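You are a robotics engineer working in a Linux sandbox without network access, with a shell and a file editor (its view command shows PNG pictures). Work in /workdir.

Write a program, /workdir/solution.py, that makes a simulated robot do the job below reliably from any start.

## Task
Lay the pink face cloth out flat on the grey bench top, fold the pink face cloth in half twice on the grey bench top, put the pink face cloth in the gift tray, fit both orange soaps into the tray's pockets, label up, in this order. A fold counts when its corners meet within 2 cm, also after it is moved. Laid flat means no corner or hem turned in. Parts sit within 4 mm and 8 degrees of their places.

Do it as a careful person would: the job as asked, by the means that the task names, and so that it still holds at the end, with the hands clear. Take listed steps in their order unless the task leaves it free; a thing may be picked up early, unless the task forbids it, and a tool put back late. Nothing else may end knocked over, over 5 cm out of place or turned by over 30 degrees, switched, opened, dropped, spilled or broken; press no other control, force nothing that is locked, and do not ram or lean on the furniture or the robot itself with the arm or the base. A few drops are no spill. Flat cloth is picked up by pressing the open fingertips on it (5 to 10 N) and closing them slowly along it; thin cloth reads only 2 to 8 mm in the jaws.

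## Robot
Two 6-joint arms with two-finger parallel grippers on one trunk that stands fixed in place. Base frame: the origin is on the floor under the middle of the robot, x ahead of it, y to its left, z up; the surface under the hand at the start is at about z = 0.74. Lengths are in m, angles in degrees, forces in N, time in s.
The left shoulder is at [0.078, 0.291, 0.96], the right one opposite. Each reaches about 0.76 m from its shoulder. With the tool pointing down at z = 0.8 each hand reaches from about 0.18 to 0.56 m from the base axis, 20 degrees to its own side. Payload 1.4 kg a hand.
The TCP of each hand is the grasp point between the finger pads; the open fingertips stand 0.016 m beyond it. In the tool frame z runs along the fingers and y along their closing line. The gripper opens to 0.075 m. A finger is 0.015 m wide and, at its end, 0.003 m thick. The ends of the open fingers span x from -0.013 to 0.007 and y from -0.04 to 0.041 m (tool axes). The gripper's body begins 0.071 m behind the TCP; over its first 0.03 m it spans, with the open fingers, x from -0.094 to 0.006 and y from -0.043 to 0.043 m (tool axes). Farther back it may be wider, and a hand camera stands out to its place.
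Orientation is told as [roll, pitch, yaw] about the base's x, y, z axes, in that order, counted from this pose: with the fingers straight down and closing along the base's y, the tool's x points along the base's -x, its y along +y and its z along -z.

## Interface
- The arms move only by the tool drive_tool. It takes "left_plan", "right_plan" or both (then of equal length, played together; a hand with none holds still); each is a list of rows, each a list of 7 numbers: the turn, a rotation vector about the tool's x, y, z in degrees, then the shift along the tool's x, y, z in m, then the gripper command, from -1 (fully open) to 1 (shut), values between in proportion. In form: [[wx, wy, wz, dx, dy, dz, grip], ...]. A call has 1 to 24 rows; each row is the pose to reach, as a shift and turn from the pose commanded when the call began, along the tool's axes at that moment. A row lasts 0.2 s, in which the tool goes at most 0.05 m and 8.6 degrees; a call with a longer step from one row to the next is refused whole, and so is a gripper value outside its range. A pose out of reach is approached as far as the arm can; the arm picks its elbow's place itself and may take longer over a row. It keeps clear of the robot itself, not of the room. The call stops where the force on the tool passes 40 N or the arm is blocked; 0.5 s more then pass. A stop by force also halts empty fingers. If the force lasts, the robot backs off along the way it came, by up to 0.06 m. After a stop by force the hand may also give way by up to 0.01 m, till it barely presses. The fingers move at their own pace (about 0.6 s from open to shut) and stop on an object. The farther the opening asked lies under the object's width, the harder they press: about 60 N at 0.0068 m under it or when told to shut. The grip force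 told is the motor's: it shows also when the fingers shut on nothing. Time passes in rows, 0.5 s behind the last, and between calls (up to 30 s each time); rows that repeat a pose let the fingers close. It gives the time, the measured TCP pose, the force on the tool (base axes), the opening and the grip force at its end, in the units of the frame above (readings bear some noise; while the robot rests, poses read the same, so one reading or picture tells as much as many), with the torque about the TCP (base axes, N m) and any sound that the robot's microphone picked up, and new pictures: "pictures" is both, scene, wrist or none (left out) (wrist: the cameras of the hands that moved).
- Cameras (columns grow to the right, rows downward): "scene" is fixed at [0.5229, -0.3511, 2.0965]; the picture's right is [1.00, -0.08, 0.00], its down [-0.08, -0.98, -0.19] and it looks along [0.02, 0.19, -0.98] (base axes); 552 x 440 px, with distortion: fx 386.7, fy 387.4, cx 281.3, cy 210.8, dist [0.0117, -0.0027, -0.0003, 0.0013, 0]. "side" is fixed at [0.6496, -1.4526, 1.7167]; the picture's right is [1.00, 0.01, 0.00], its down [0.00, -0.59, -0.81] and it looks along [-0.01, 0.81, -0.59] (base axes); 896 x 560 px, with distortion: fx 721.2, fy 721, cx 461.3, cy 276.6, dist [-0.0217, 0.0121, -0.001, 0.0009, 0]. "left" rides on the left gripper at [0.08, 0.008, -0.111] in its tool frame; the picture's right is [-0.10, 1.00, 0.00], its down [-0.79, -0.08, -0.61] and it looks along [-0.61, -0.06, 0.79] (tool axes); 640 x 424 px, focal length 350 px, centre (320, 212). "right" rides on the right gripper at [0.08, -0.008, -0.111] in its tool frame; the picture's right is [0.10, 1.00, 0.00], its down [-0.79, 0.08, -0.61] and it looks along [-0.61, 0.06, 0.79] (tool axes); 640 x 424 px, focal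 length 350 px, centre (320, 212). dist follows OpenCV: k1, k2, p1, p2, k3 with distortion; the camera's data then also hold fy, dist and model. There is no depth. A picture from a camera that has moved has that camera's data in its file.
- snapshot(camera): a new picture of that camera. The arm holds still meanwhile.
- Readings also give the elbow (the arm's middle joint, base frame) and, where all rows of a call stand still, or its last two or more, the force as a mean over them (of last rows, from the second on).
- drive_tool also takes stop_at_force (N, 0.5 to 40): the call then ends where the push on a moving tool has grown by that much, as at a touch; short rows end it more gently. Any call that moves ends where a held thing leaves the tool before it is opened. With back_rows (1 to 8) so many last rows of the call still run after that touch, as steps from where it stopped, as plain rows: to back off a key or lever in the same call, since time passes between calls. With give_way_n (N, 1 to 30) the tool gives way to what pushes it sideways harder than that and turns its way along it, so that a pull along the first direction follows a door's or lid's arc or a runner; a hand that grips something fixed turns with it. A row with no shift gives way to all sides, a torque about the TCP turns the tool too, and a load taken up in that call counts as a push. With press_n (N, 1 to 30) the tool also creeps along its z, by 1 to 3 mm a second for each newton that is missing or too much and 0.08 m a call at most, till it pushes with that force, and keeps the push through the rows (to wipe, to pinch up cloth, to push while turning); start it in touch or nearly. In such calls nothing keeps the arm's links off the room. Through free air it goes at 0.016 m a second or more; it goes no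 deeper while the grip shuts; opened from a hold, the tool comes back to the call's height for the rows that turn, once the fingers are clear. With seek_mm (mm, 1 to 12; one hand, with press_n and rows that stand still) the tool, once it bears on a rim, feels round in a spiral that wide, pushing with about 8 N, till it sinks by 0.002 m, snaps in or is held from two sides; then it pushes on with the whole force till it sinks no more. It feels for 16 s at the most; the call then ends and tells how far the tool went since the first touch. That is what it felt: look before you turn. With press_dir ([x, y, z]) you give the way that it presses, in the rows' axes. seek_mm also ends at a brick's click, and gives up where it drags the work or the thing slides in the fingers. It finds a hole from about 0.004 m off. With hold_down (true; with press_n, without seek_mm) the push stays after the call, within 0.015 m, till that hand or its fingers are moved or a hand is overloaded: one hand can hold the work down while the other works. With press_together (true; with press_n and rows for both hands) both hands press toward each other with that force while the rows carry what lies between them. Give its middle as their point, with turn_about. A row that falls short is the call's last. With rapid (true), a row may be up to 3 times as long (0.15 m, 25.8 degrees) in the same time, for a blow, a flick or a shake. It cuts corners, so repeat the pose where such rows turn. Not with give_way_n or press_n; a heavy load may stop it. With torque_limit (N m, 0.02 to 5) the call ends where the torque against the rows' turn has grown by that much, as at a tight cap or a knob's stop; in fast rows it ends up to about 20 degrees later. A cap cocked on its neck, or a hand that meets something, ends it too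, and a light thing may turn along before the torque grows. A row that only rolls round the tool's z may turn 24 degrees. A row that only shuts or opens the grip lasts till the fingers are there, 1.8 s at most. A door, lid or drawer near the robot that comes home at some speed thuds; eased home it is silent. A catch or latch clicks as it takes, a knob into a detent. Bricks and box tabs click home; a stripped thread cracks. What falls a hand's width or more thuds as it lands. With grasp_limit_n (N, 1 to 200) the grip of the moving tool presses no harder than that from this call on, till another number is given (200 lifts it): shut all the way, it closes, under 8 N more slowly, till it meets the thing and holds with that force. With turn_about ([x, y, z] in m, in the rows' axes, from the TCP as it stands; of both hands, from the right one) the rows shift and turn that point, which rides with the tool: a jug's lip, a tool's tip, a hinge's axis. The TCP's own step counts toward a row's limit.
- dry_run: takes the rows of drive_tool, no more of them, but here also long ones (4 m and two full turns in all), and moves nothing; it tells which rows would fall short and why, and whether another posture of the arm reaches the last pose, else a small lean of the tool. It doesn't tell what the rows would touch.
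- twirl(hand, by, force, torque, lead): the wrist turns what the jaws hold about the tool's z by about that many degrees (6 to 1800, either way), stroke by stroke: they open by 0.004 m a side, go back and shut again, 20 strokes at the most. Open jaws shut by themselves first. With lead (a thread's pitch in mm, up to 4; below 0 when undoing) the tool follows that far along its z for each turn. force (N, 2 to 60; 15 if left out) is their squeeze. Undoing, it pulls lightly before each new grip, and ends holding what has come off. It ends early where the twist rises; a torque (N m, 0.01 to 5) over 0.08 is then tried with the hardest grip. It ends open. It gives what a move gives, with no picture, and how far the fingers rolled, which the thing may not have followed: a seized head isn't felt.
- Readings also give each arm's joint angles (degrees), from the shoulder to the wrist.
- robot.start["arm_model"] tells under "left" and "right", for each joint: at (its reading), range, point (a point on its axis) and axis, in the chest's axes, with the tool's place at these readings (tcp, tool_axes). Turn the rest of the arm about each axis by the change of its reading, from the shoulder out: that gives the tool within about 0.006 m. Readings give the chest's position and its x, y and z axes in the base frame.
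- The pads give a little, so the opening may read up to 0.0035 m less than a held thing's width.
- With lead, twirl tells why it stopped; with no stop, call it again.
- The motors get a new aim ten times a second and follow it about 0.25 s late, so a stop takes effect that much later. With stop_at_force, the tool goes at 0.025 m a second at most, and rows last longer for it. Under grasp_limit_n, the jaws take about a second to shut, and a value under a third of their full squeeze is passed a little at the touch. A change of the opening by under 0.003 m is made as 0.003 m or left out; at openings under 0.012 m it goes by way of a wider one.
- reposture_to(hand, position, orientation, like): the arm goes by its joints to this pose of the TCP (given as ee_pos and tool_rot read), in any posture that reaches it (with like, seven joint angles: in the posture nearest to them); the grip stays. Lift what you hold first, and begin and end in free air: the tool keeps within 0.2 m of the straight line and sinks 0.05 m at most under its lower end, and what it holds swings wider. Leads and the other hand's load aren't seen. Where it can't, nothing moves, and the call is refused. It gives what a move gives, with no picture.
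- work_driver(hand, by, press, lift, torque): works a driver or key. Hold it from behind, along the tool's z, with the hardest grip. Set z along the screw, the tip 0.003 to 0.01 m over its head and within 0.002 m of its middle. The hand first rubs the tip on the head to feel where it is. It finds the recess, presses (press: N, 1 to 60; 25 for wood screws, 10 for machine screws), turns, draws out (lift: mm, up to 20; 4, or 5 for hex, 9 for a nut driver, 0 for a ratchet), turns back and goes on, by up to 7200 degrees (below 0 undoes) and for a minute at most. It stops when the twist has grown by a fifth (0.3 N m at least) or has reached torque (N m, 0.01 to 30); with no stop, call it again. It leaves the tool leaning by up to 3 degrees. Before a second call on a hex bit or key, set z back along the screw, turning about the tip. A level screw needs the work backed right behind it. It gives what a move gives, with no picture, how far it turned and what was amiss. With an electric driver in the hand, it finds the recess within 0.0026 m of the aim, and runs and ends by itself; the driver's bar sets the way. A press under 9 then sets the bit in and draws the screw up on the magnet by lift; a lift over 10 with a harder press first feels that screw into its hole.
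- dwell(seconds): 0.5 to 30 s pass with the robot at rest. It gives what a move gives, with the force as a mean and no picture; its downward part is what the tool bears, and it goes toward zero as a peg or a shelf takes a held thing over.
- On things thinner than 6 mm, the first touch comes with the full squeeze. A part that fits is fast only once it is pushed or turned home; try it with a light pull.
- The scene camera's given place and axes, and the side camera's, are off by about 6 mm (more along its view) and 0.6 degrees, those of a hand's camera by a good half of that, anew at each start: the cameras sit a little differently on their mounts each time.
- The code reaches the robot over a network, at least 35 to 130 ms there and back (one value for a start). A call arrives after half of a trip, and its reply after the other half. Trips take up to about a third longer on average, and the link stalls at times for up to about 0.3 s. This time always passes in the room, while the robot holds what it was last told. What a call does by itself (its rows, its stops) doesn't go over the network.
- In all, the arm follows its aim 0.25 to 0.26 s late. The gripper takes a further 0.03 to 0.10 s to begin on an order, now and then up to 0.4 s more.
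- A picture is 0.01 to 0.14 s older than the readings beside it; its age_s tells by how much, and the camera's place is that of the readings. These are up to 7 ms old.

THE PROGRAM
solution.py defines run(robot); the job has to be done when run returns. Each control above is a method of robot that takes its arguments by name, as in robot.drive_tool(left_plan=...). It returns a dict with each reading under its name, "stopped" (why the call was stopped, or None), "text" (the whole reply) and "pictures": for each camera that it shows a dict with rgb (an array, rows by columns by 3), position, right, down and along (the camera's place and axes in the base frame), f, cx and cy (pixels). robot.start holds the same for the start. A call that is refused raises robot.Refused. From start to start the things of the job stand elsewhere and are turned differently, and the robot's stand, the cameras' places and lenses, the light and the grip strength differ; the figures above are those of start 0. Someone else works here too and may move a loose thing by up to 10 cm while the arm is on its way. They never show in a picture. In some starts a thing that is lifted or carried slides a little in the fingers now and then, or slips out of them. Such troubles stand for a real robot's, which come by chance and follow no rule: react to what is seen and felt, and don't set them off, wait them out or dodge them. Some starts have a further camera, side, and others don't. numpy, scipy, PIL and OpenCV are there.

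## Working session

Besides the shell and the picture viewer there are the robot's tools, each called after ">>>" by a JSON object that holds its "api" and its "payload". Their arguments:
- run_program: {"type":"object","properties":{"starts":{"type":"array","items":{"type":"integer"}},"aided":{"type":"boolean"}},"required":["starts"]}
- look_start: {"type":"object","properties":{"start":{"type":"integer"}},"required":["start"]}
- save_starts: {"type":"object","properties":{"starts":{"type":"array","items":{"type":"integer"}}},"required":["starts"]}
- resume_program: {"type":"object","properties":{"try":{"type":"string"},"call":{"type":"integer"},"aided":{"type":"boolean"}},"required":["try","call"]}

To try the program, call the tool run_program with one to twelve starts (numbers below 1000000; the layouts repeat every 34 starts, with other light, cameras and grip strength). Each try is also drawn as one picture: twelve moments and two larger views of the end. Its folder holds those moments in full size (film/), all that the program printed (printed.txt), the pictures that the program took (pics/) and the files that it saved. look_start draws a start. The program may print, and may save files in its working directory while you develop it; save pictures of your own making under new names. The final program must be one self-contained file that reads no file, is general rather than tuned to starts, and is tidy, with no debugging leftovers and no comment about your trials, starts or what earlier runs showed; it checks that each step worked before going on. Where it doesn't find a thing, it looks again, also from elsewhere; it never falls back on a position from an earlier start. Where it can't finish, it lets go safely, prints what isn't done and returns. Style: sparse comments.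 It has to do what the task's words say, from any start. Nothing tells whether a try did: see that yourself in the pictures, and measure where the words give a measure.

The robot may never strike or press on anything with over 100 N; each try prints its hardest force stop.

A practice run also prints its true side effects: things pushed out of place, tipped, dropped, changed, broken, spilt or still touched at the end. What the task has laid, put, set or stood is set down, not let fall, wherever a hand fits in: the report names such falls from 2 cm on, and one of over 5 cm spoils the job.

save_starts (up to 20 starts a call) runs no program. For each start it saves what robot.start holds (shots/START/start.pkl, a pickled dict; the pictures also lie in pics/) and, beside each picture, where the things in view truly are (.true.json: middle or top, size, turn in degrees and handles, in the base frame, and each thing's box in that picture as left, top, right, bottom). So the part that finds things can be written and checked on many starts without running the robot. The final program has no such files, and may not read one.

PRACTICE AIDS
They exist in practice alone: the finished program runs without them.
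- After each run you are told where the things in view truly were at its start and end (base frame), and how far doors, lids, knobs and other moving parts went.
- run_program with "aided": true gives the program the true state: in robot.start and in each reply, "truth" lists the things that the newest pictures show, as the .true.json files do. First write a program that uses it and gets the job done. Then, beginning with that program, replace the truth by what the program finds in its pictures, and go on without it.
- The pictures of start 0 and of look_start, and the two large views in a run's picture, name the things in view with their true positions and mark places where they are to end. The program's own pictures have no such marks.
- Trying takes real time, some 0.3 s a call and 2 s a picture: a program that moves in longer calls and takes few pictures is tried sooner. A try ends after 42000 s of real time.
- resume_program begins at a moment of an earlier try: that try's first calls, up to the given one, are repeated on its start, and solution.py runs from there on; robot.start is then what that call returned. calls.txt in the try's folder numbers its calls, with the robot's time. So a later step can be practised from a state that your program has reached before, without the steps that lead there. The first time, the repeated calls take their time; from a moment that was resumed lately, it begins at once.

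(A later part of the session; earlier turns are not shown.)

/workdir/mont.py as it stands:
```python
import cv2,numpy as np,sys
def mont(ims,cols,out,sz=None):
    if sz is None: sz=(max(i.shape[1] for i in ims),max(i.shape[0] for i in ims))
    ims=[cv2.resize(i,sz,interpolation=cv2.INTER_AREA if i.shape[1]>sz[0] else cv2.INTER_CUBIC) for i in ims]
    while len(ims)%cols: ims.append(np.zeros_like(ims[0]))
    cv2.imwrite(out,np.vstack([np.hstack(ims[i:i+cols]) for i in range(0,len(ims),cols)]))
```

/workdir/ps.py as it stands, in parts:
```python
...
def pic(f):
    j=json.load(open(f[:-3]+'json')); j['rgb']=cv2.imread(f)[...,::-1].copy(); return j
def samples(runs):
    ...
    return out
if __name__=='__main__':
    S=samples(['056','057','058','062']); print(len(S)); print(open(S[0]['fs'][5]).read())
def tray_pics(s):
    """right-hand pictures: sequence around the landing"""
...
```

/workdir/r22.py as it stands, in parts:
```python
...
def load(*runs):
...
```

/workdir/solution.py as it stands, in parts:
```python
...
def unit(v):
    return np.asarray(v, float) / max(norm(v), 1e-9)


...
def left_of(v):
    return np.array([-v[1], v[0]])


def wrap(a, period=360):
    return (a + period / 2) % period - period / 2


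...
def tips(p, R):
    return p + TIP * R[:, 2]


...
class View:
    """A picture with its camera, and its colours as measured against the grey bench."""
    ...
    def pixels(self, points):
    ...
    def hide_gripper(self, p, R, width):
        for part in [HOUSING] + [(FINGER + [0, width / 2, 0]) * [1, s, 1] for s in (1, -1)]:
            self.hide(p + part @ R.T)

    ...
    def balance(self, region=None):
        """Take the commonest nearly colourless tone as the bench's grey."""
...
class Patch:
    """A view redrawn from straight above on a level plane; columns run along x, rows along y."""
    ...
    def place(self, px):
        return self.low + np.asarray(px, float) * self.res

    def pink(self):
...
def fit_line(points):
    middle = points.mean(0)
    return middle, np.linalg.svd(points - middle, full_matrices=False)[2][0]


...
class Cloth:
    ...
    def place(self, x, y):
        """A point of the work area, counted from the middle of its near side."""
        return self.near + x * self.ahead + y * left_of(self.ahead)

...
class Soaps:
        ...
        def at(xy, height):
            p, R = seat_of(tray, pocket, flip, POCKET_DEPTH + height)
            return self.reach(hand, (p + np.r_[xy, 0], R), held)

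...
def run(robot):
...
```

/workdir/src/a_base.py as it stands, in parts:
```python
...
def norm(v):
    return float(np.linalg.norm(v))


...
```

View /workdir/v/m0.png

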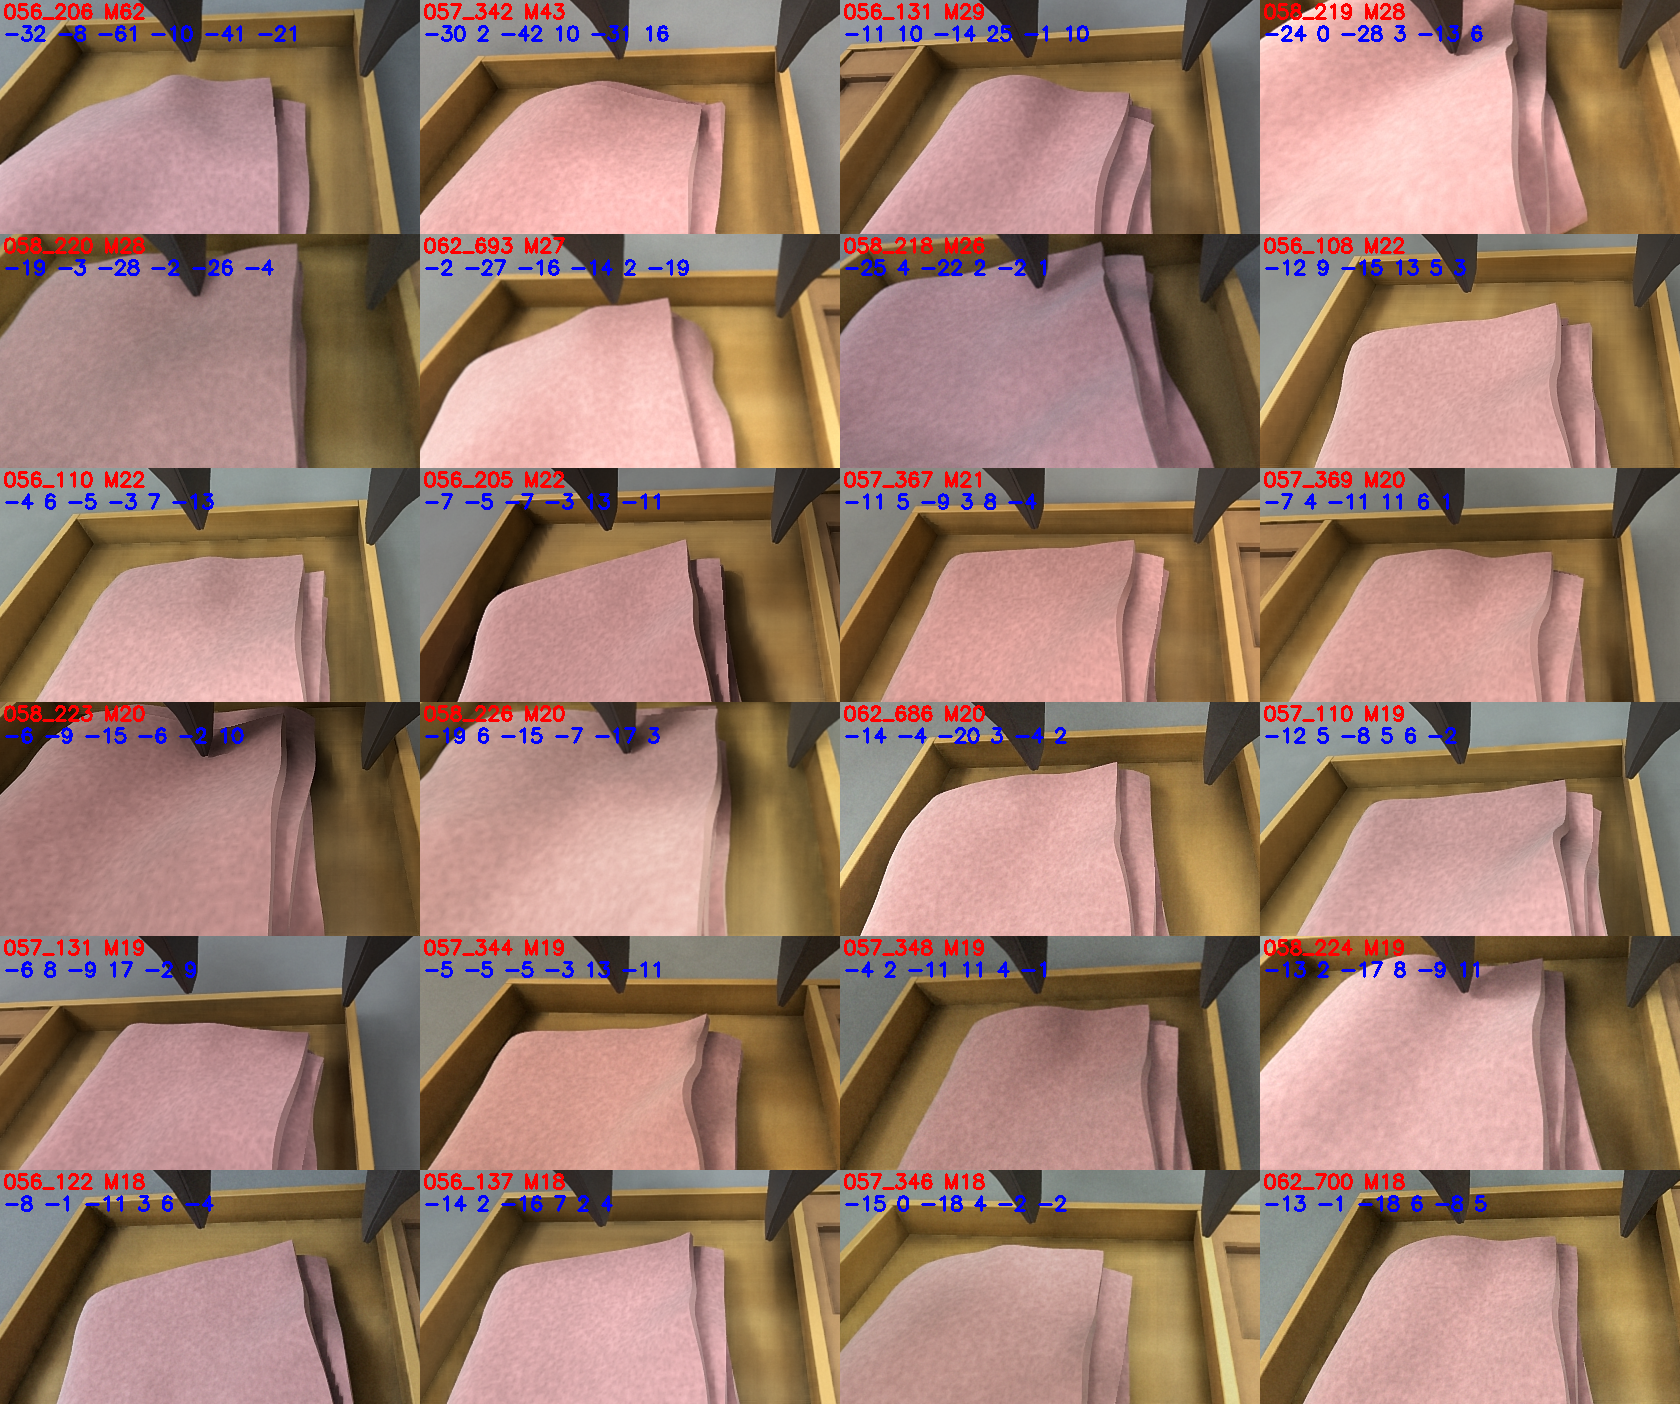

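View /workdir/v/m1.png

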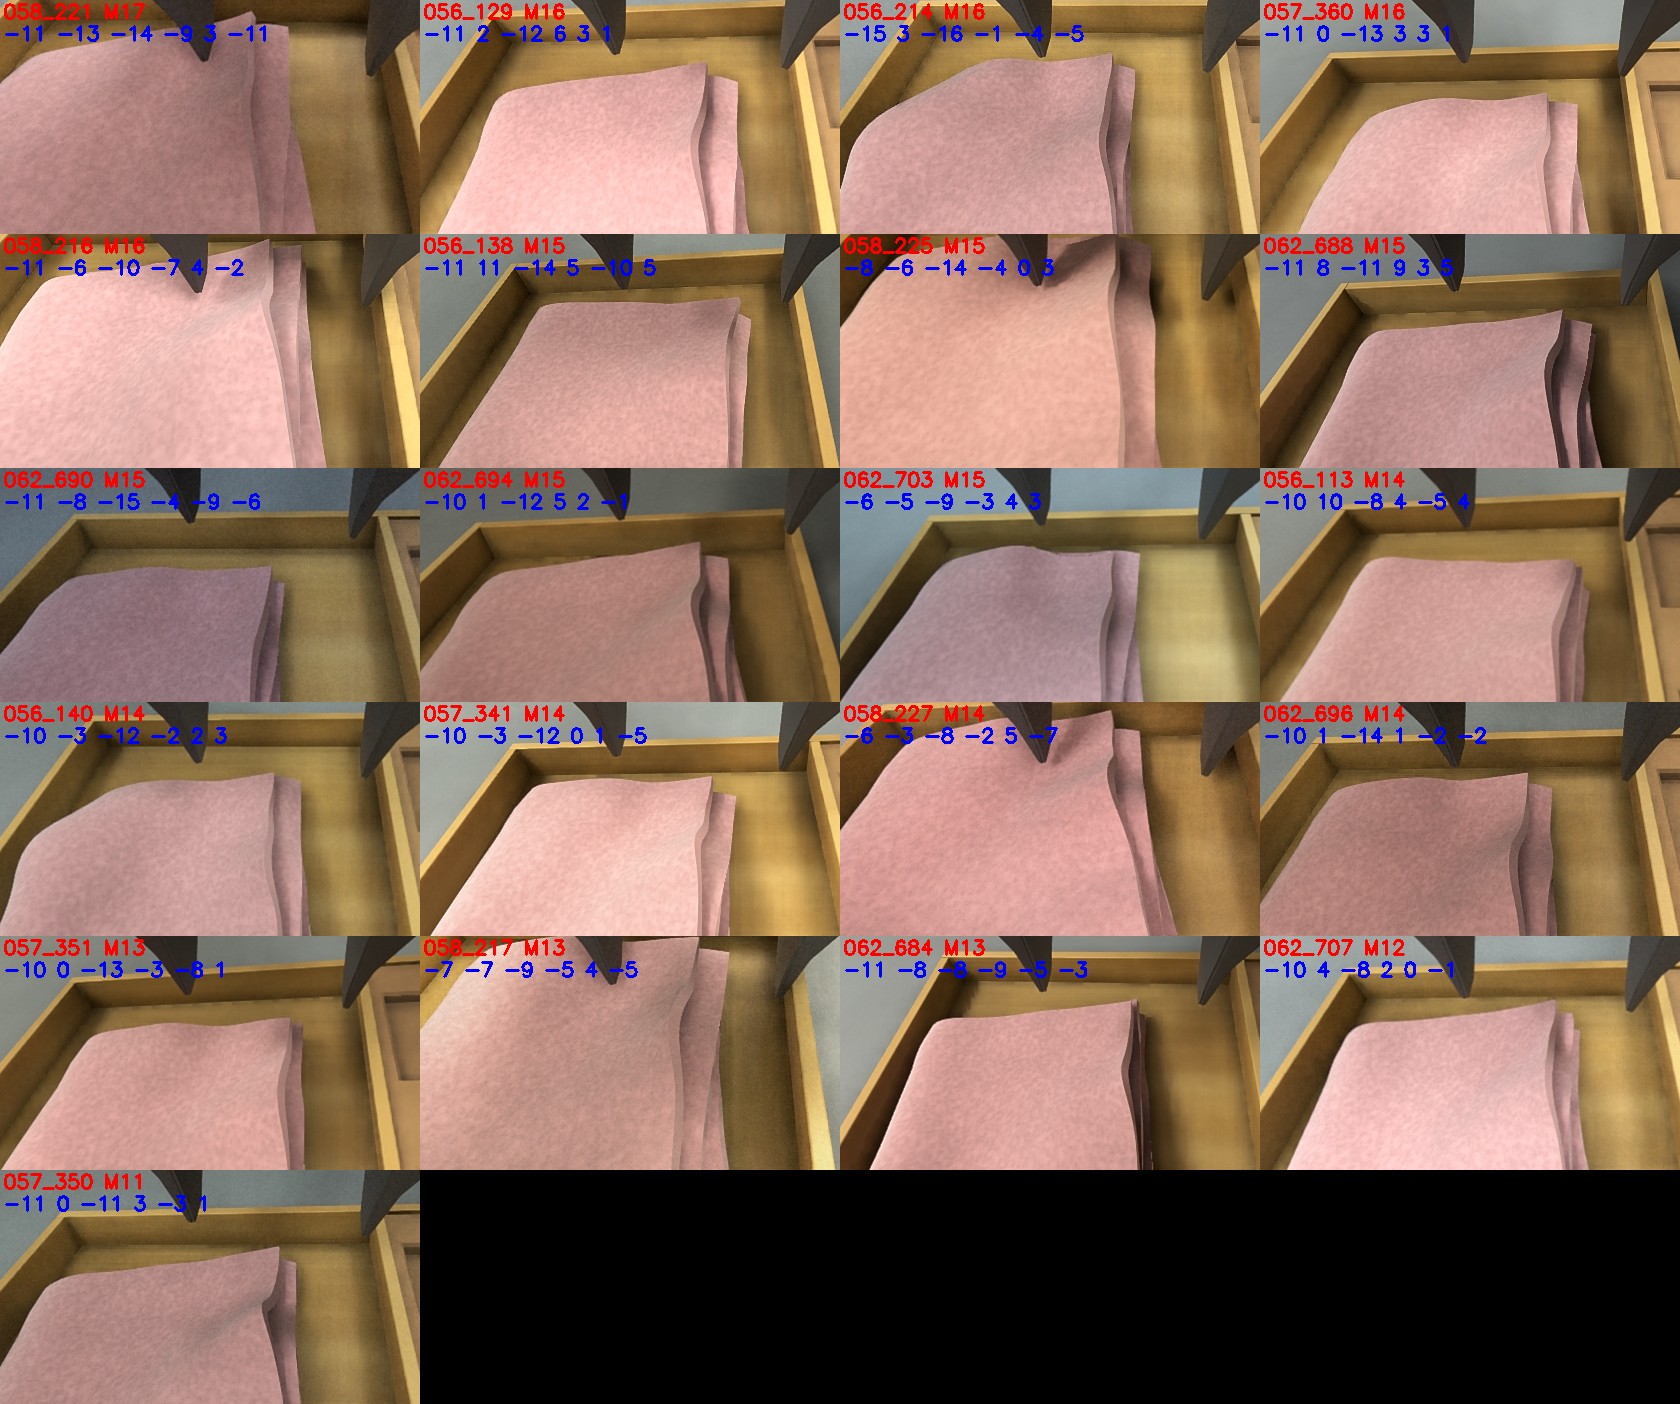

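```bash
cd /workdir; python3 - <<'E'
from ps import *
import itertools
S=samples(['056','057','058','062'])
Z=[];Z2=[];M=[]
for s in S:
    f=s['st']['stow'] if s['name'][:3]!='062' else s['fin']; f2=s['st']['fold2']
    P=np.array([[0,0,f[7]],[f[0],f[1],f[8]],[f[2],f[3],f[9]],[f[4],f[5],f[10]]])
    d=lambda i,j:np.linalg.norm(P[i]-P[j])
    print(s['name'],'z2',f2[7:11],'z',f[7:11],'xy',f[6],'3d AB %.0f CD %.0f AD %.0f BC %.0f | AC %.0f BD %.0f'%(d(0,1),d(2,3),d(0,3),d(1,2),d(0,2),d(1,3)))
    Z.append(f[7:11]);Z2.append(f2[7:11]);M.append([f[6],max(d(0,1),d(2,3),d(0,3),d(1,2)),max(d(i,j) for i in range(4) for j in range(4))])
print(np.mean(Z2,0),np.mean(Z,0),(np.array(M)<=20).mean(0))
E
```

```text
056_108 z2 [3.0, 10.0, 26.0, 25.0] z [9.0, 8.0, 25.0, 29.0] xy 22.0 3d AB 15 CD 23 AD 21 BC 18 | AC 25 BD 28
056_110 z2 [3.0, 8.0, 18.0, 22.0] z [8.0, 11.0, 23.0, 24.0] xy 22.0 3d AB 8 CD 16 AD 22 BC 15 | AC 16 BD 26
056_113 z2 [3.0, 7.0, 19.0, 24.0] z [9.0, 8.0, 22.0, 29.0] xy 14.0 3d AB 14 CD 8 AD 21 BC 15 | AC 16 BD 22
056_122 z2 [3.0, 8.0, 21.0, 26.0] z [8.0, 11.0, 16.0, 28.0] xy 18.0 3d AB 9 CD 22 AD 21 BC 7 | AC 14 BD 22
056_129 z2 [3.0, 10.0, 21.0, 22.0] z [8.0, 8.0, 15.0, 30.0] xy 16.0 3d AB 11 CD 22 AD 22 BC 8 | AC 15 BD 26
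056_131 z2 [3.0, 11.0, 19.0, 23.0] z [8.0, 10.0, 16.0, 26.0] xy 29.0 3d AB 15 CD 22 AD 21 BC 16 | AC 30 BD 19
056_137 z2 [3.0, 11.0, 20.0, 32.0] z [8.0, 8.0, 17.0, 30.0] xy 18.0 3d AB 14 CD 22 AD 22 BC 10 | AC 20 BD 27
056_138 z2 [3.0, 7.0, 18.0, 30.0] z [8.0, 8.0, 13.0, 32.0] xy 15.0 3d AB 16 CD 19 AD 26 BC 8 | AC 16 BD 25
056_140 z2 [3.0, 11.0, 21.0, 24.0] z [8.0, 8.0, 15.0, 28.0] xy 14.0 3d AB 10 CD 20 AD 20 BC 7 | AC 14 BD 24
056_205 z2 [3.0, 11.0, 20.0, 26.0] z [8.0, 11.0, 20.0, 25.0] xy 22.0 3d AB 9 CD 22 AD 24 BC 9 | AC 14 BD 25
056_206 z2 [3.0, 7.0, 5.0, 21.0] z [8.0, 8.0, 8.0, 17.0] xy 62.0 3d AB 33 CD 25 AD 47 BC 29 | AC 62 BD 18
056_214 z2 [3.0, 6.0, 23.0, 23.0] z [9.0, 8.0, 16.0, 27.0] xy 16.0 3d AB 15 CD 17 AD 19 BC 9 | AC 17 BD 23
057_110 z2 [3.0, 9.0, 24.0, 24.0] z [9.0, 8.0, 20.0, 26.0] xy 19.0 3d AB 13 CD 17 AD 18 BC 13 | AC 14 BD 26
057_131 z2 [3.0, 8.0, 15.0, 24.0] z [8.0, 11.0, 25.0, 36.0] xy 19.0 3d AB 10 CD 15 AD 29 BC 17 | AC 26 BD 25
057_341 z2 [3.0, 9.0, 19.0, 29.0] z [8.0, 9.0, 17.0, 28.0] xy 14.0 3d AB 10 CD 18 AD 21 BC 9 | AC 15 BD 22
057_342 z2 [3.0, 12.0, 25.0, 26.0] z [8.0, 8.0, 19.0, 22.0] xy 43.0 3d AB 30 CD 13 AD 38 BC 18 | AC 45 BD 20
057_344 z2 [3.0, 8.0, 25.0, 23.0] z [8.0, 11.0, 22.0, 34.0] xy 19.0 3d AB 8 CD 23 AD 31 BC 11 | AC 15 BD 30
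057_346 z2 [3.0, 11.0, 19.0, 24.0] z [8.0, 8.0, 15.0, 28.0] xy 18.0 3d AB 15 CD 21 AD 20 BC 9 | AC 20 BD 24
057_348 z2 [3.0, 11.0, 22.0, 23.0] z [8.0, 13.0, 18.0, 26.0] xy 19.0 3d AB 7 CD 21 AD 18 BC 12 | AC 18 BD 16
057_350 z2 [3.0, 7.0, 19.0, 27.0] z [8.0, 9.0, 17.0, 29.0] xy 11.0 3d AB 11 CD 15 AD 21 BC 9 | AC 15 BD 22
057_351 z2 [3.0, 8.0, 18.0, 24.0] z [8.0, 8.0, 20.0, 30.0] xy 13.0 3d AB 10 CD 12 AD 23 BC 13 | AC 18 BD 22
057_360 z2 [3.0, 10.0, 21.0, 24.0] z [8.0, 9.0, 18.0, 28.0] xy 16.0 3d AB 11 CD 19 AD 20 BC 10 | AC 17 BD 24
057_367 z2 [3.0, 11.0, 24.0, 24.0] z [8.0, 9.0, 19.0, 27.0] xy 21.0 3d AB 12 CD 20 AD 21 BC 10 | AC 15 BD 28
057_369 z2 [3.0, 9.0, 20.0, 26.0] z [8.0, 11.0, 17.0, 29.0] xy 20.0 3d AB 9 CD 23 AD 22 BC 10 | AC 18 BD 22
058_216 z2 [3.0, 7.0, 17.0, 25.0] z [8.0, 8.0, 21.0, 30.0] xy 16.0 3d AB 13 CD 17 AD 22 BC 13 | AC 18 BD 27
058_217 z2 [3.0, 6.0, 16.0, 24.0] z [8.0, 10.0, 18.0, 28.0] xy 13.0 3d AB 10 CD 16 AD 21 BC 8 | AC 14 BD 21
058_218 z2 [3.0, 5.0, 17.0, 23.0] z [8.0, 8.0, 18.0, 27.0] xy 25.0 3d AB 25 CD 22 AD 19 BC 11 | AC 23 BD 31
058_219 z2 [3.0, 10.0, 20.0, 23.0] z [8.0, 8.0, 13.0, 27.0] xy 28.0 3d AB 24 CD 21 AD 24 BC 7 | AC 29 BD 23
058_220 z2 [3.0, 7.0, 19.0, 26.0] z [8.0, 8.0, 26.0, 34.0] xy 25.0 3d AB 19 CD 8 AD 35 BC 19 | AC 31 BD 26
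058_221 z2 [3.0, 8.0, 23.0, 25.0] z [8.0, 15.0, 26.0, 37.0] xy 16.0 3d AB 16 CD 20 AD 32 BC 12 | AC 23 BD 25
058_223 z2 [3.0, 8.0, 26.0, 24.0] z [8.0, 11.0, 14.0, 30.0] xy 20.0 3d AB 11 CD 26 AD 24 BC 10 | AC 17 BD 27
058_224 z2 [3.0, 10.0, 21.0, 28.0] z [8.0, 9.0, 15.0, 27.0] xy 19.0 3d AB 13 CD 15 AD 24 BC 9 | AC 20 BD 21
058_225 z2 [3.0, 7.0, 23.0, 30.0] z [8.0, 9.0, 15.0, 32.0] xy 15.0 3d AB 10 CD 23 AD 24 BC 9 | AC 16 BD 26
058_226 z2 [3.0, 6.0, 17.0, 26.0] z [8.0, 8.0, 21.0, 26.0] xy 20.0 3d AB 20 CD 11 AD 25 BC 19 | AC 21 BD 18
058_227 z2 [3.0, 7.0, 19.0, 25.0] z [8.0, 12.0, 17.0, 28.0] xy 14.0 3d AB 8 CD 18 AD 22 BC 5 | AC 12 BD 20
062_682 z2 [3.0, 9.0, 19.0, 25.0] z [8.0, 14.0, 20.0, 29.0] xy 16.0 3d AB 17 CD 12 AD 22 BC 6 | AC 19 BD 18
062_684 z2 [3.0, 7.0, 20.0, 26.0] z [8.0, 8.0, 24.0, 29.0] xy 13.0 3d AB 14 CD 8 AD 22 BC 16 | AC 20 BD 22
062_686 z2 [3.0, 7.0, 20.0, 26.0] z [8.0, 8.0, 18.0, 29.0] xy 20.0 3d AB 15 CD 19 AD 21 BC 14 | AC 23 BD 24
062_688 z2 [3.0, 11.0, 22.0, 27.0] z [9.0, 8.0, 19.0, 29.0] xy 15.0 3d AB 14 CD 18 AD 21 BC 11 | AC 17 BD 25
062_690 z2 [3.0, 8.0, 19.0, 26.0] z [8.0, 8.0, 17.0, 28.0] xy 15.0 3d AB 14 CD 13 AD 23 BC 11 | AC 18 BD 20
062_693 z2 [3.0, 7.0, 15.0, 22.0] z [8.0, 8.0, 8.0, 36.0] xy 27.0 3d AB 27 CD 34 AD 34 BC 19 | AC 21 BD 29
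062_694 z2 [3.0, 7.0, 20.0, 26.0] z [8.0, 8.0, 18.0, 27.0] xy 15.0 3d AB 10 CD 18 AD 19 BC 11 | AC 16 BD 23
062_696 z2 [3.0, 9.0, 16.0, 22.0] z [8.0, 8.0, 18.0, 28.0] xy 14.0 3d AB 10 CD 16 AD 20 BC 11 | AC 17 BD 22
062_700 z2 [3.0, 6.0, 20.0, 25.0] z [8.0, 9.0, 14.0, 25.0] xy 18.0 3d AB 13 CD 15 AD 19 BC 10 | AC 20 BD 18
062_703 z2 [3.0, 8.0, 18.0, 28.0] z [8.0, 11.0, 17.0, 28.0] xy 15.0 3d AB 8 CD 18 AD 21 BC 7 | AC 13 BD 21
062_707 z2 [3.0, 8.0, 19.0, 25.0] z [8.0, 8.0, 22.0, 30.0] xy 12.0 3d AB 11 CD 12 AD 22 BC 14 | AC 16 BD 25
[ 3.          8.43478261 19.73913043 25.06521739] [ 8.10869565  9.23913043 18.08695652 28.52173913] [0.76086957 0.08695652 0.02173913]
```

```bash
cd /workdir; cat > hp.py <<'E'
from ps import *
import solution as so
from mont import mont
def post(s):
    d=s['d']; t=tray_pics(s)
    if not t: return None
    if s['name'][:3]!='058': return t[2]
    k=int(t[2].split('/')[-1][:3]); return [f for f in s['fs'] if int(f.split('/')[-1][:3])>k][0][:-4]+'png'
def top(f,z=0.025,res=0.0006):
    v=so.View(pic(f)); 
    # tool pose from the camera
    A=np.array([[0.10,1.0,0.0],[-0.79,0.08,-0.61],[-0.61,0.06,0.79]]); U,_,Vt=np.linalg.svd(A); A=U@Vt
    R=v.axes.T@A; p=v.at-R@np.array([0.08,-0.008,-0.111])
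    v.hide_gripper(p,R,0.066); v.balance()
    c=so.tips(p,R)[:2]; u=so.unit(R[:2,1])
    P=so.Patch(v,c-0.17,c+0.17,res,so.BENCH+z); m=cv2.morphologyEx(P.pink(),cv2.MORPH_CLOSE,np.ones((5,5),np.uint8))
    k=max(cv2.findContours(m,cv2.RETR_EXTERNAL,cv2.CHAIN_APPROX_NONE)[0],key=cv2.contourArea)[:,0]
    B=np.array([u,so.left_of(u)]); pts=(P.place(k)-c)@B.T
    xs,ys=np.meshgrid(np.arange(-0.06,0.14,res),np.arange(-0.06,0.1,res)); w=c+xs[...,None]*B[0]+ys[...,None]*B[1]
    uv=v.pixels(np.concatenate([w,np.full_like(xs,so.BENCH+z)[...,None]],-1)).astype(np.float32)
    im=cv2.remap(v.rgb,uv,None,cv2.INTER_LINEAR)[...,::-1].astype(np.uint8).copy()
    return pts,im,np.r_[B@(v.at[:2]-c),v.at[2]-so.BENCH-z]
if __name__=='__main__':
    S=[s for s in samples(['056','057','058','062']) if post(s)]; S.sort(key=lambda s:-s['fin'][6]); ims=[]
    import pickle
    for s in S:
        pts,im,cam=top(post(s)); f=s['fin']; s['pts']=pts; s['cam']=cam
        cv2.polylines(im,[((pts+0.06)/0.0006).astype(np.int32)],True,(0,255,0),1)
        cv2.putText(im,f"{s['name']} M{f[6]:.0f}",(3,16),0,0.55,(0,0,255),2); cv2.putText(im,' '.join(f'{x:.0f}' for x in f[:6]),(3,258),0,0.55,(255,0,0),2); ims.append(im)
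    pickle.dump(S,open('v/post.pkl','wb'))
    mont(ims[:25],5,'v/m0.png'); mont(ims[25:],5,'v/m1.png')
E
python3 hp.py
```

```text
(no output)
```

View /workdir/v/m0.png

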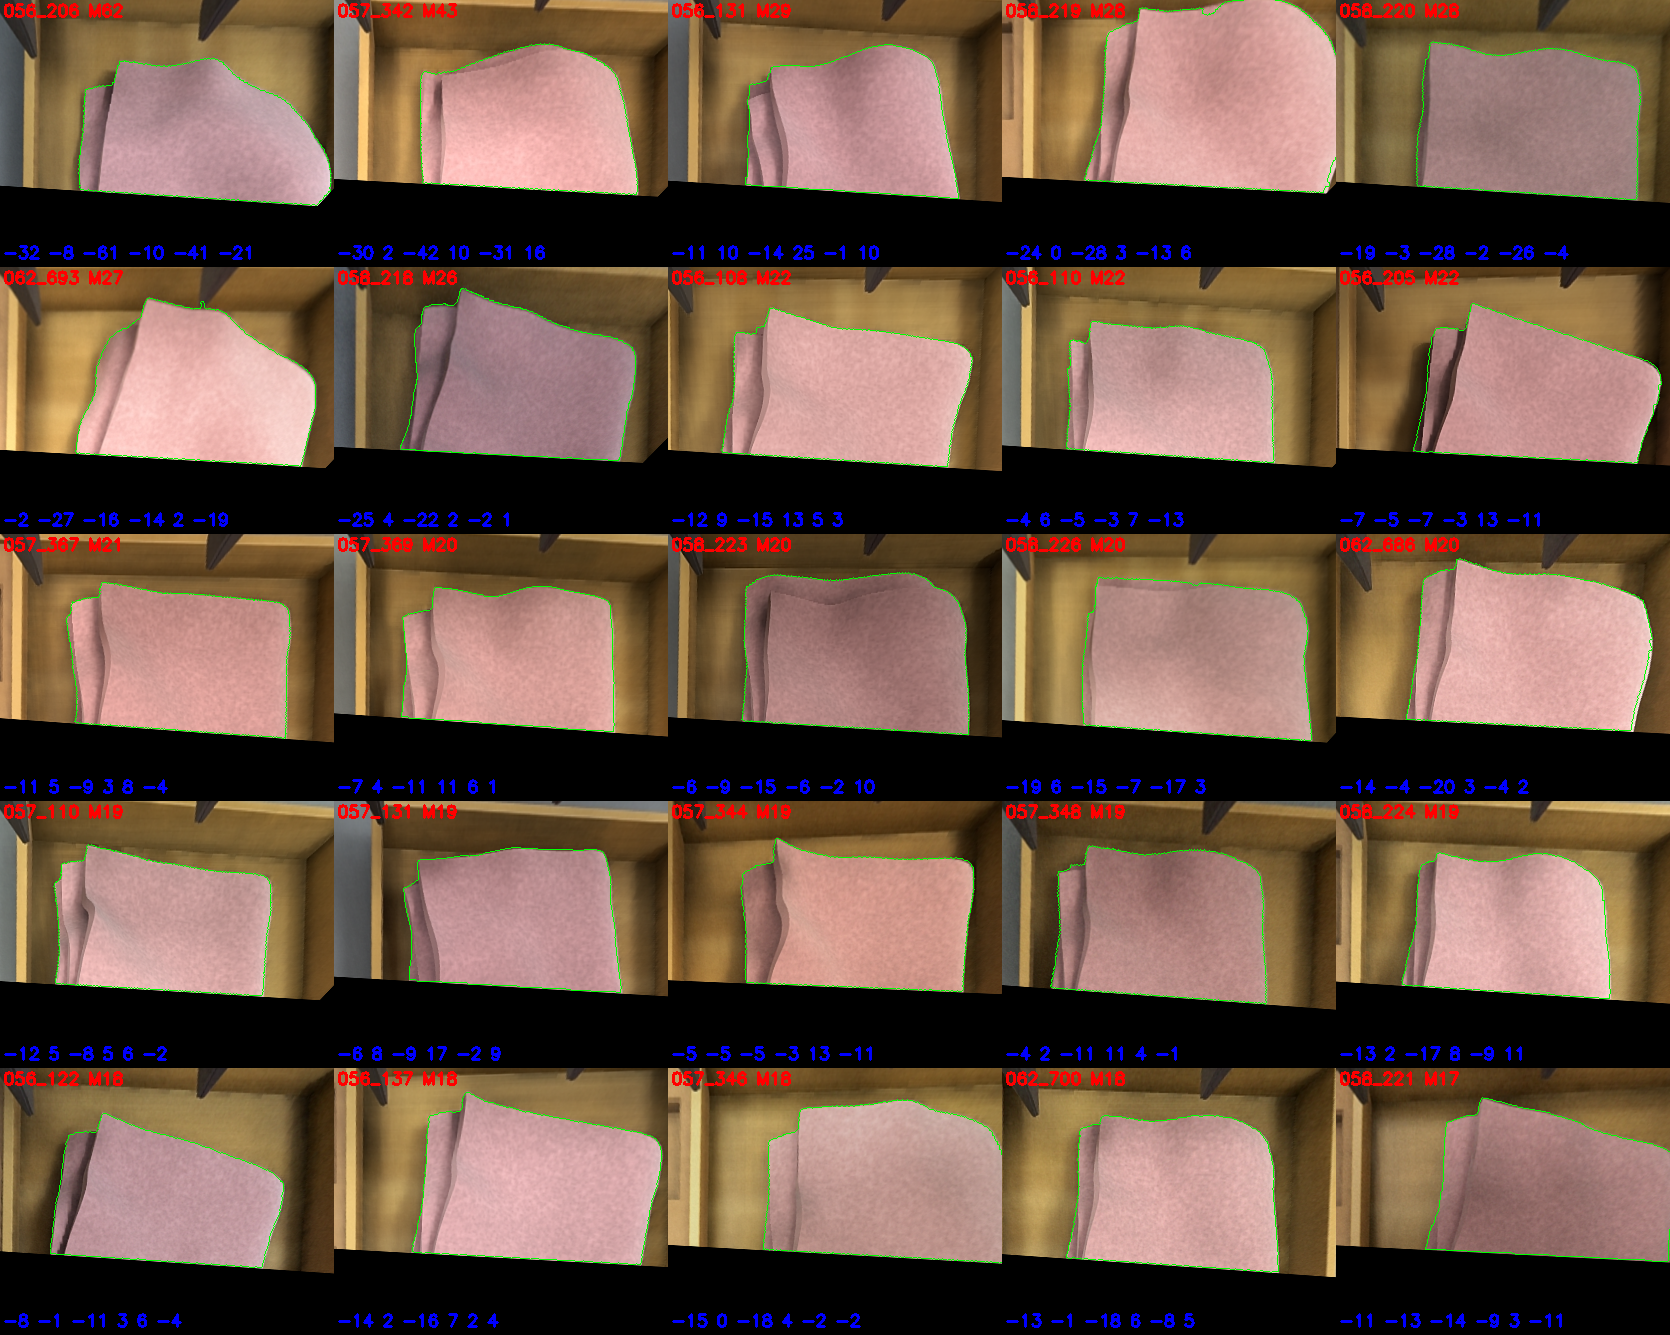

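```bash
cd /workdir; ls runs/058_start219/pics | grep -E "^2[012].*png" | tr '\n' ' '; cat > hq.py <<'E'
import pickle,numpy as np,cv2,math
import solution as so
from solution import unit,left_of,wrap,fit_line,norm
S=pickle.load(open('v/post.pkl','rb'))
def resample(p,step=0.0005):
    if cv2.contourArea(p.astype(np.float32),True)<0: p=p[::-1]
    p=sum(np.roll(p,k,0) for k in range(-2,3))/5
    ring=np.vstack([p,p[:1]]); run=np.r_[0,np.cumsum(np.linalg.norm(np.diff(ring,axis=0),axis=1))]; at=np.arange(0,run[-1],step)
    return np.c_[np.interp(at,run,ring[:,0]),np.interp(at,run,ring[:,1])]
def feats(s):
    p=resample(s['pts']); cam=s['cam']
    k=int(np.argmin(p@[1,1])); p=np.roll(p,160-k,0)[:520]   # anticlockwise: open edge, corner, hem, spine
    a=np.roll(p,-7,0)-p; b=p-np.roll(p,7,0)
    bend=wrap(np.degrees(np.arctan2(a[:,1],a[:,0])-np.arctan2(b[:,1],b[:,0]))); bend=np.convolve(bend,np.ones(3)/3,'same')
    pk=[i for i in range(80,250) if bend[i]>35 and bend[i]>=bend[i-8:i+9].max()]
    D=p[pk[-1]]; sp=200+int(np.argmax(p[200:]@[1,-0.6])); hem=p[pk[-1]:sp+1]
    u=unit(hem[-1]-hem[0]); bow=-((hem-hem[0])@left_of(u)).min()
    e=p[pk[0]-70:pk[0]-6]; vv=fit_line(e)[1]; vv*=np.sign(vv[1]); uu=-left_of(vv)
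    def at(q,dz): return cam[:2]+(q-cam[:2])*(cam[2]-dz)/cam[2]
    D3=at(D,0.003); out=[np.array([uu,vv])@(at(p[i],dz)-D3)*1000 for i,dz in zip(pk[-2::-1],(-0.007,-0.016,-0.017))]
    ang=math.degrees(math.atan2(u[1],u[0]))
    return out,bow*1000,ang,norm(hem[-1]-hem[0])*1000,math.degrees(math.atan2(uu[1],uu[0]))
for s in S:
    f=np.array(s['fin'][:6]); o,bow,ang,L,a2=feats(s)
    print(s['name'],'M%2.0f'%s['fin'][6],'A-D',(-f[4:6]).astype(int),'C-D',(f[2:4]-f[4:6]).astype(int),'B-D',(f[:2]-f[4:6]).astype(int),'|',*[x.round().astype(int) for x in o],'| bow %.0f ang %.0f edge %.0f L %.0f'%(bow,ang,a2,L),'cam',(s['cam']*1000).round())
E
python3 hq.py
```

```text
202_right.png 205_right.png 210_scene.png 215_right.png 218_right.png 221_right.png 226_scene.png 228_right.png 056_206 M62 A-D [41 21] C-D [-20  11] B-D [ 9 13] | [-19  11] | bow 24 ang 24 edge 4 L 133 cam [-20. 107. 146.]
057_342 M43 A-D [ 31 -16] C-D [-11  -6] B-D [  1 -14] | | bow 18 ang 1 edge 0 L 115 cam [-20. 115. 144.]
056_131 M29 A-D [  1 -10] C-D [-13  15] B-D [-10   0] | [-12   4] | bow 12 ang -1 edge 1 L 96 cam [-21. 104. 158.]
058_219 M28 A-D [13 -6] C-D [-15  -3] B-D [-11  -6] | [-17   4] | bow 19 ang 9 edge 3 L 115 cam [-19. 117. 142.]
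058_220 M28 A-D [26  4] C-D [-2  2] B-D [7 1] | | bow 7 ang 8 edge 8 L 124 cam [-21. 104. 156.]
062_693 M27 A-D [-2 19] C-D [-18   5] B-D [-4 -8] | [-28  14] | bow 2 ang 34 edge 49 L 80 cam [-21. 110. 146.]
058_218 M26 A-D [ 2 -1] C-D [-20   1] B-D [-23   3] | [-21   2] | bow 3 ang 20 edge 8 L 109 cam [-18. 121. 132.]
056_108 M22 A-D [-5 -3] C-D [-20  10] B-D [-17   6] | [-6  4] [-19   2] | bow 4 ang 13 edge 0 L 122 cam [-25.  97. 168.]
056_110 M22 A-D [-7 13] C-D [-12  10] B-D [-11  19] | [-12   3] | bow 7 ang 9 edge 2 L 105 cam [-19. 108. 154.]
056_205 M22 A-D [-13  11] C-D [-20   8] B-D [-20   6] | [-19   9] | bow 3 ang 20 edge 7 L 118 cam [-27. 100. 166.]
057_367 M21 A-D [-8  4] C-D [-17   7] B-D [-19   9] | [-18   4] | bow 3 ang 8 edge -4 L 112 cam [-23.  94. 170.]
057_369 M20 A-D [-6 -1] C-D [-17  10] B-D [-13   3] | [-19   9] | bow 6 ang 5 edge -3 L 104 cam [-19. 105. 159.]
058_223 M20 A-D [  2 -10] C-D [-13 -16] B-D [ -4 -19] | | bow 15 ang 4 edge 2 L 127 cam [-23. 103. 156.]
058_226 M20 A-D [17 -3] C-D [  2 -10] B-D [-2  3] | [-4 15] | bow 6 ang 7 edge 7 L 122 cam [-20. 101. 153.]
062_686 M20 A-D [ 4 -2] C-D [-16   1] B-D [-10  -6] | [-19   5] | bow 5 ang 13 edge 4 L 114 cam [-25. 105. 155.]
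057_110 M19 A-D [-6  2] C-D [-14   7] B-D [-18   7] | [-16   1] [-21   5] | bow 2 ang 11 edge -5 L 110 cam [-19. 113. 144.]
057_131 M19 A-D [ 2 -9] C-D [-7  8] B-D [-4 -1] | [-10   7] | bow 6 ang -2 edge -10 L 111 cam [-19. 112. 152.]
057_344 M19 A-D [-13  11] C-D [-18   8] B-D [-18   6] | [-20  10] | bow 4 ang 8 edge -5 L 118 cam [-22. 115. 143.]
057_348 M19 A-D [-4  1] C-D [-15  12] B-D [-8  3] | [-10   3] [-19   2] | bow 9 ang 9 edge -2 L 103 cam [-21.  96. 165.]
058_224 M19 A-D [  9 -11] C-D [-8 -3] B-D [-4 -9] | [-9 -1] | bow 11 ang 10 edge 4 L 98 cam [-20. 105. 157.]
056_122 M18 A-D [-6  4] C-D [-17   7] B-D [-14   3] | [-19   8] | bow 4 ang 21 edge 8 L 115 cam [-22. 101. 159.]
056_137 M18 A-D [-2 -4] C-D [-18   3] B-D [-16  -2] | [-20   7] | bow 4 ang 15 edge 3 L 120 cam [-26. 101. 166.]
057_346 M18 A-D [2 2] C-D [-16   6] B-D [-13   2] | [-17  10] | bow 14 ang 7 edge -0 L 115 cam [-22. 109. 157.]
062_700 M18 A-D [ 8 -5] C-D [-10   1] B-D [-5 -6] | [-12   1] | bow 10 ang 8 edge 1 L 99 cam [-23.  96. 162.]
058_221 M17 A-D [-3 11] C-D [-17   2] B-D [-14  -2] | [-18   7] | bow 3 ang 17 edge 3 L 118 cam [-25. 105. 164.]
056_129 M16 A-D [-3 -1] C-D [-15   5] B-D [-14   1] | [-19   6] | bow 3 ang 13 edge 0 L 120 cam [-21.  99. 158.]
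056_214 M16 A-D [4 5] C-D [-12   4] B-D [-11   8] | [-14   4] | bow 21 ang 20 edge -0 L 139 cam [-23.  92. 165.]
057_360 M16 A-D [-3 -1] C-D [-16   2] B-D [-14  -1] | [-17  -1] | bow 8 ang 12 edge 1 L 99 cam [-19. 109. 154.]
058_216 M16 A-D [-4  2] C-D [-14  -5] B-D [-15  -4] | [-16  -3] | bow 5 ang 14 edge 7 L 117 cam [-25.  95. 170.]
056_138 M15 A-D [10 -5] C-D [-4  0] B-D [-1  6] | [-7  7] | bow 4 ang 3 edge -4 L 125 cam [-22. 107. 152.]
058_225 M15 A-D [ 0 -3] C-D [-14  -7] B-D [-8 -9] | | bow 13 ang 4 edge 0 L 134 cam [-26.  92. 164.]
062_688 M15 A-D [-3 -5] C-D [-14   4] B-D [-14   3] | [-17   0] | bow 4 ang 11 edge -6 L 112 cam [-21. 104. 153.]
062_690 M15 A-D [9 6] C-D [-6  2] B-D [-2 -2] | [-6  3] | bow 6 ang 4 edge -0 L 119 cam [-22. 115. 142.]
062_694 M15 A-D [-2  1] C-D [-14   6] B-D [-12   2] | [-16   4] | bow 3 ang 16 edge 2 L 116 cam [-17. 124. 127.]
062_703 M15 A-D [-4 -3] C-D [-13  -6] B-D [-10  -8] | | bow 15 ang 3 edge 0 L 127 cam [-22. 115. 152.]
056_113 M14 A-D [ 5 -4] C-D [-3  0] B-D [-5  6] | [-4 -2] [-9  6] | bow 4 ang 2 edge -5 L 119 cam [-19. 109. 150.]
056_140 M14 A-D [-2 -3] C-D [-14  -5] B-D [-12  -6] | [-15   0] | bow 20 ang 18 edge 3 L 138 cam [-26. 100. 160.]
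057_341 M14 A-D [-1  5] C-D [-13   5] B-D [-11   2] | [-14   6] | bow 5 ang 2 edge -4 L 120 cam [-25. 111. 153.]
058_227 M14 A-D [-5  7] C-D [-13   5] B-D [-11   4] | [-15   8] | bow 8 ang 13 edge 5 L 114 cam [-21. 116. 153.]
062_696 M14 A-D [2 2] C-D [-12   3] B-D [-8  3] | [-13   4] | bow 5 ang 8 edge 3 L 112 cam [-19. 107. 150.]
057_351 M13 A-D [ 8 -1] C-D [-5 -4] B-D [-2 -1] | [-6 -5] | bow 5 ang 7 edge 2 L 113 cam [-21. 110. 144.]
058_217 M13 A-D [-4  5] C-D [-13   0] B-D [-11  -2] | [-14   0] | bow 8 ang 7 edge -2 L 110 cam [-19.  93. 165.]
062_684 M13 A-D [5 3] C-D [-3 -6] B-D [-6 -5] | | bow 3 ang 7 edge 11 L 127 cam [-26.  89. 171.]
062_707 M12 A-D [0 1] C-D [-8  3] B-D [-10   5] | [-9  3] | bow 2 ang 11 edge 7 L 119 cam [-21. 100. 157.]
057_350 M11 A-D [ 3 -1] C-D [-8  2] B-D [-8 -1] | [-9  3] | bow 5 ang 11 edge 2 L 139 cam [-24. 108. 153.]
```

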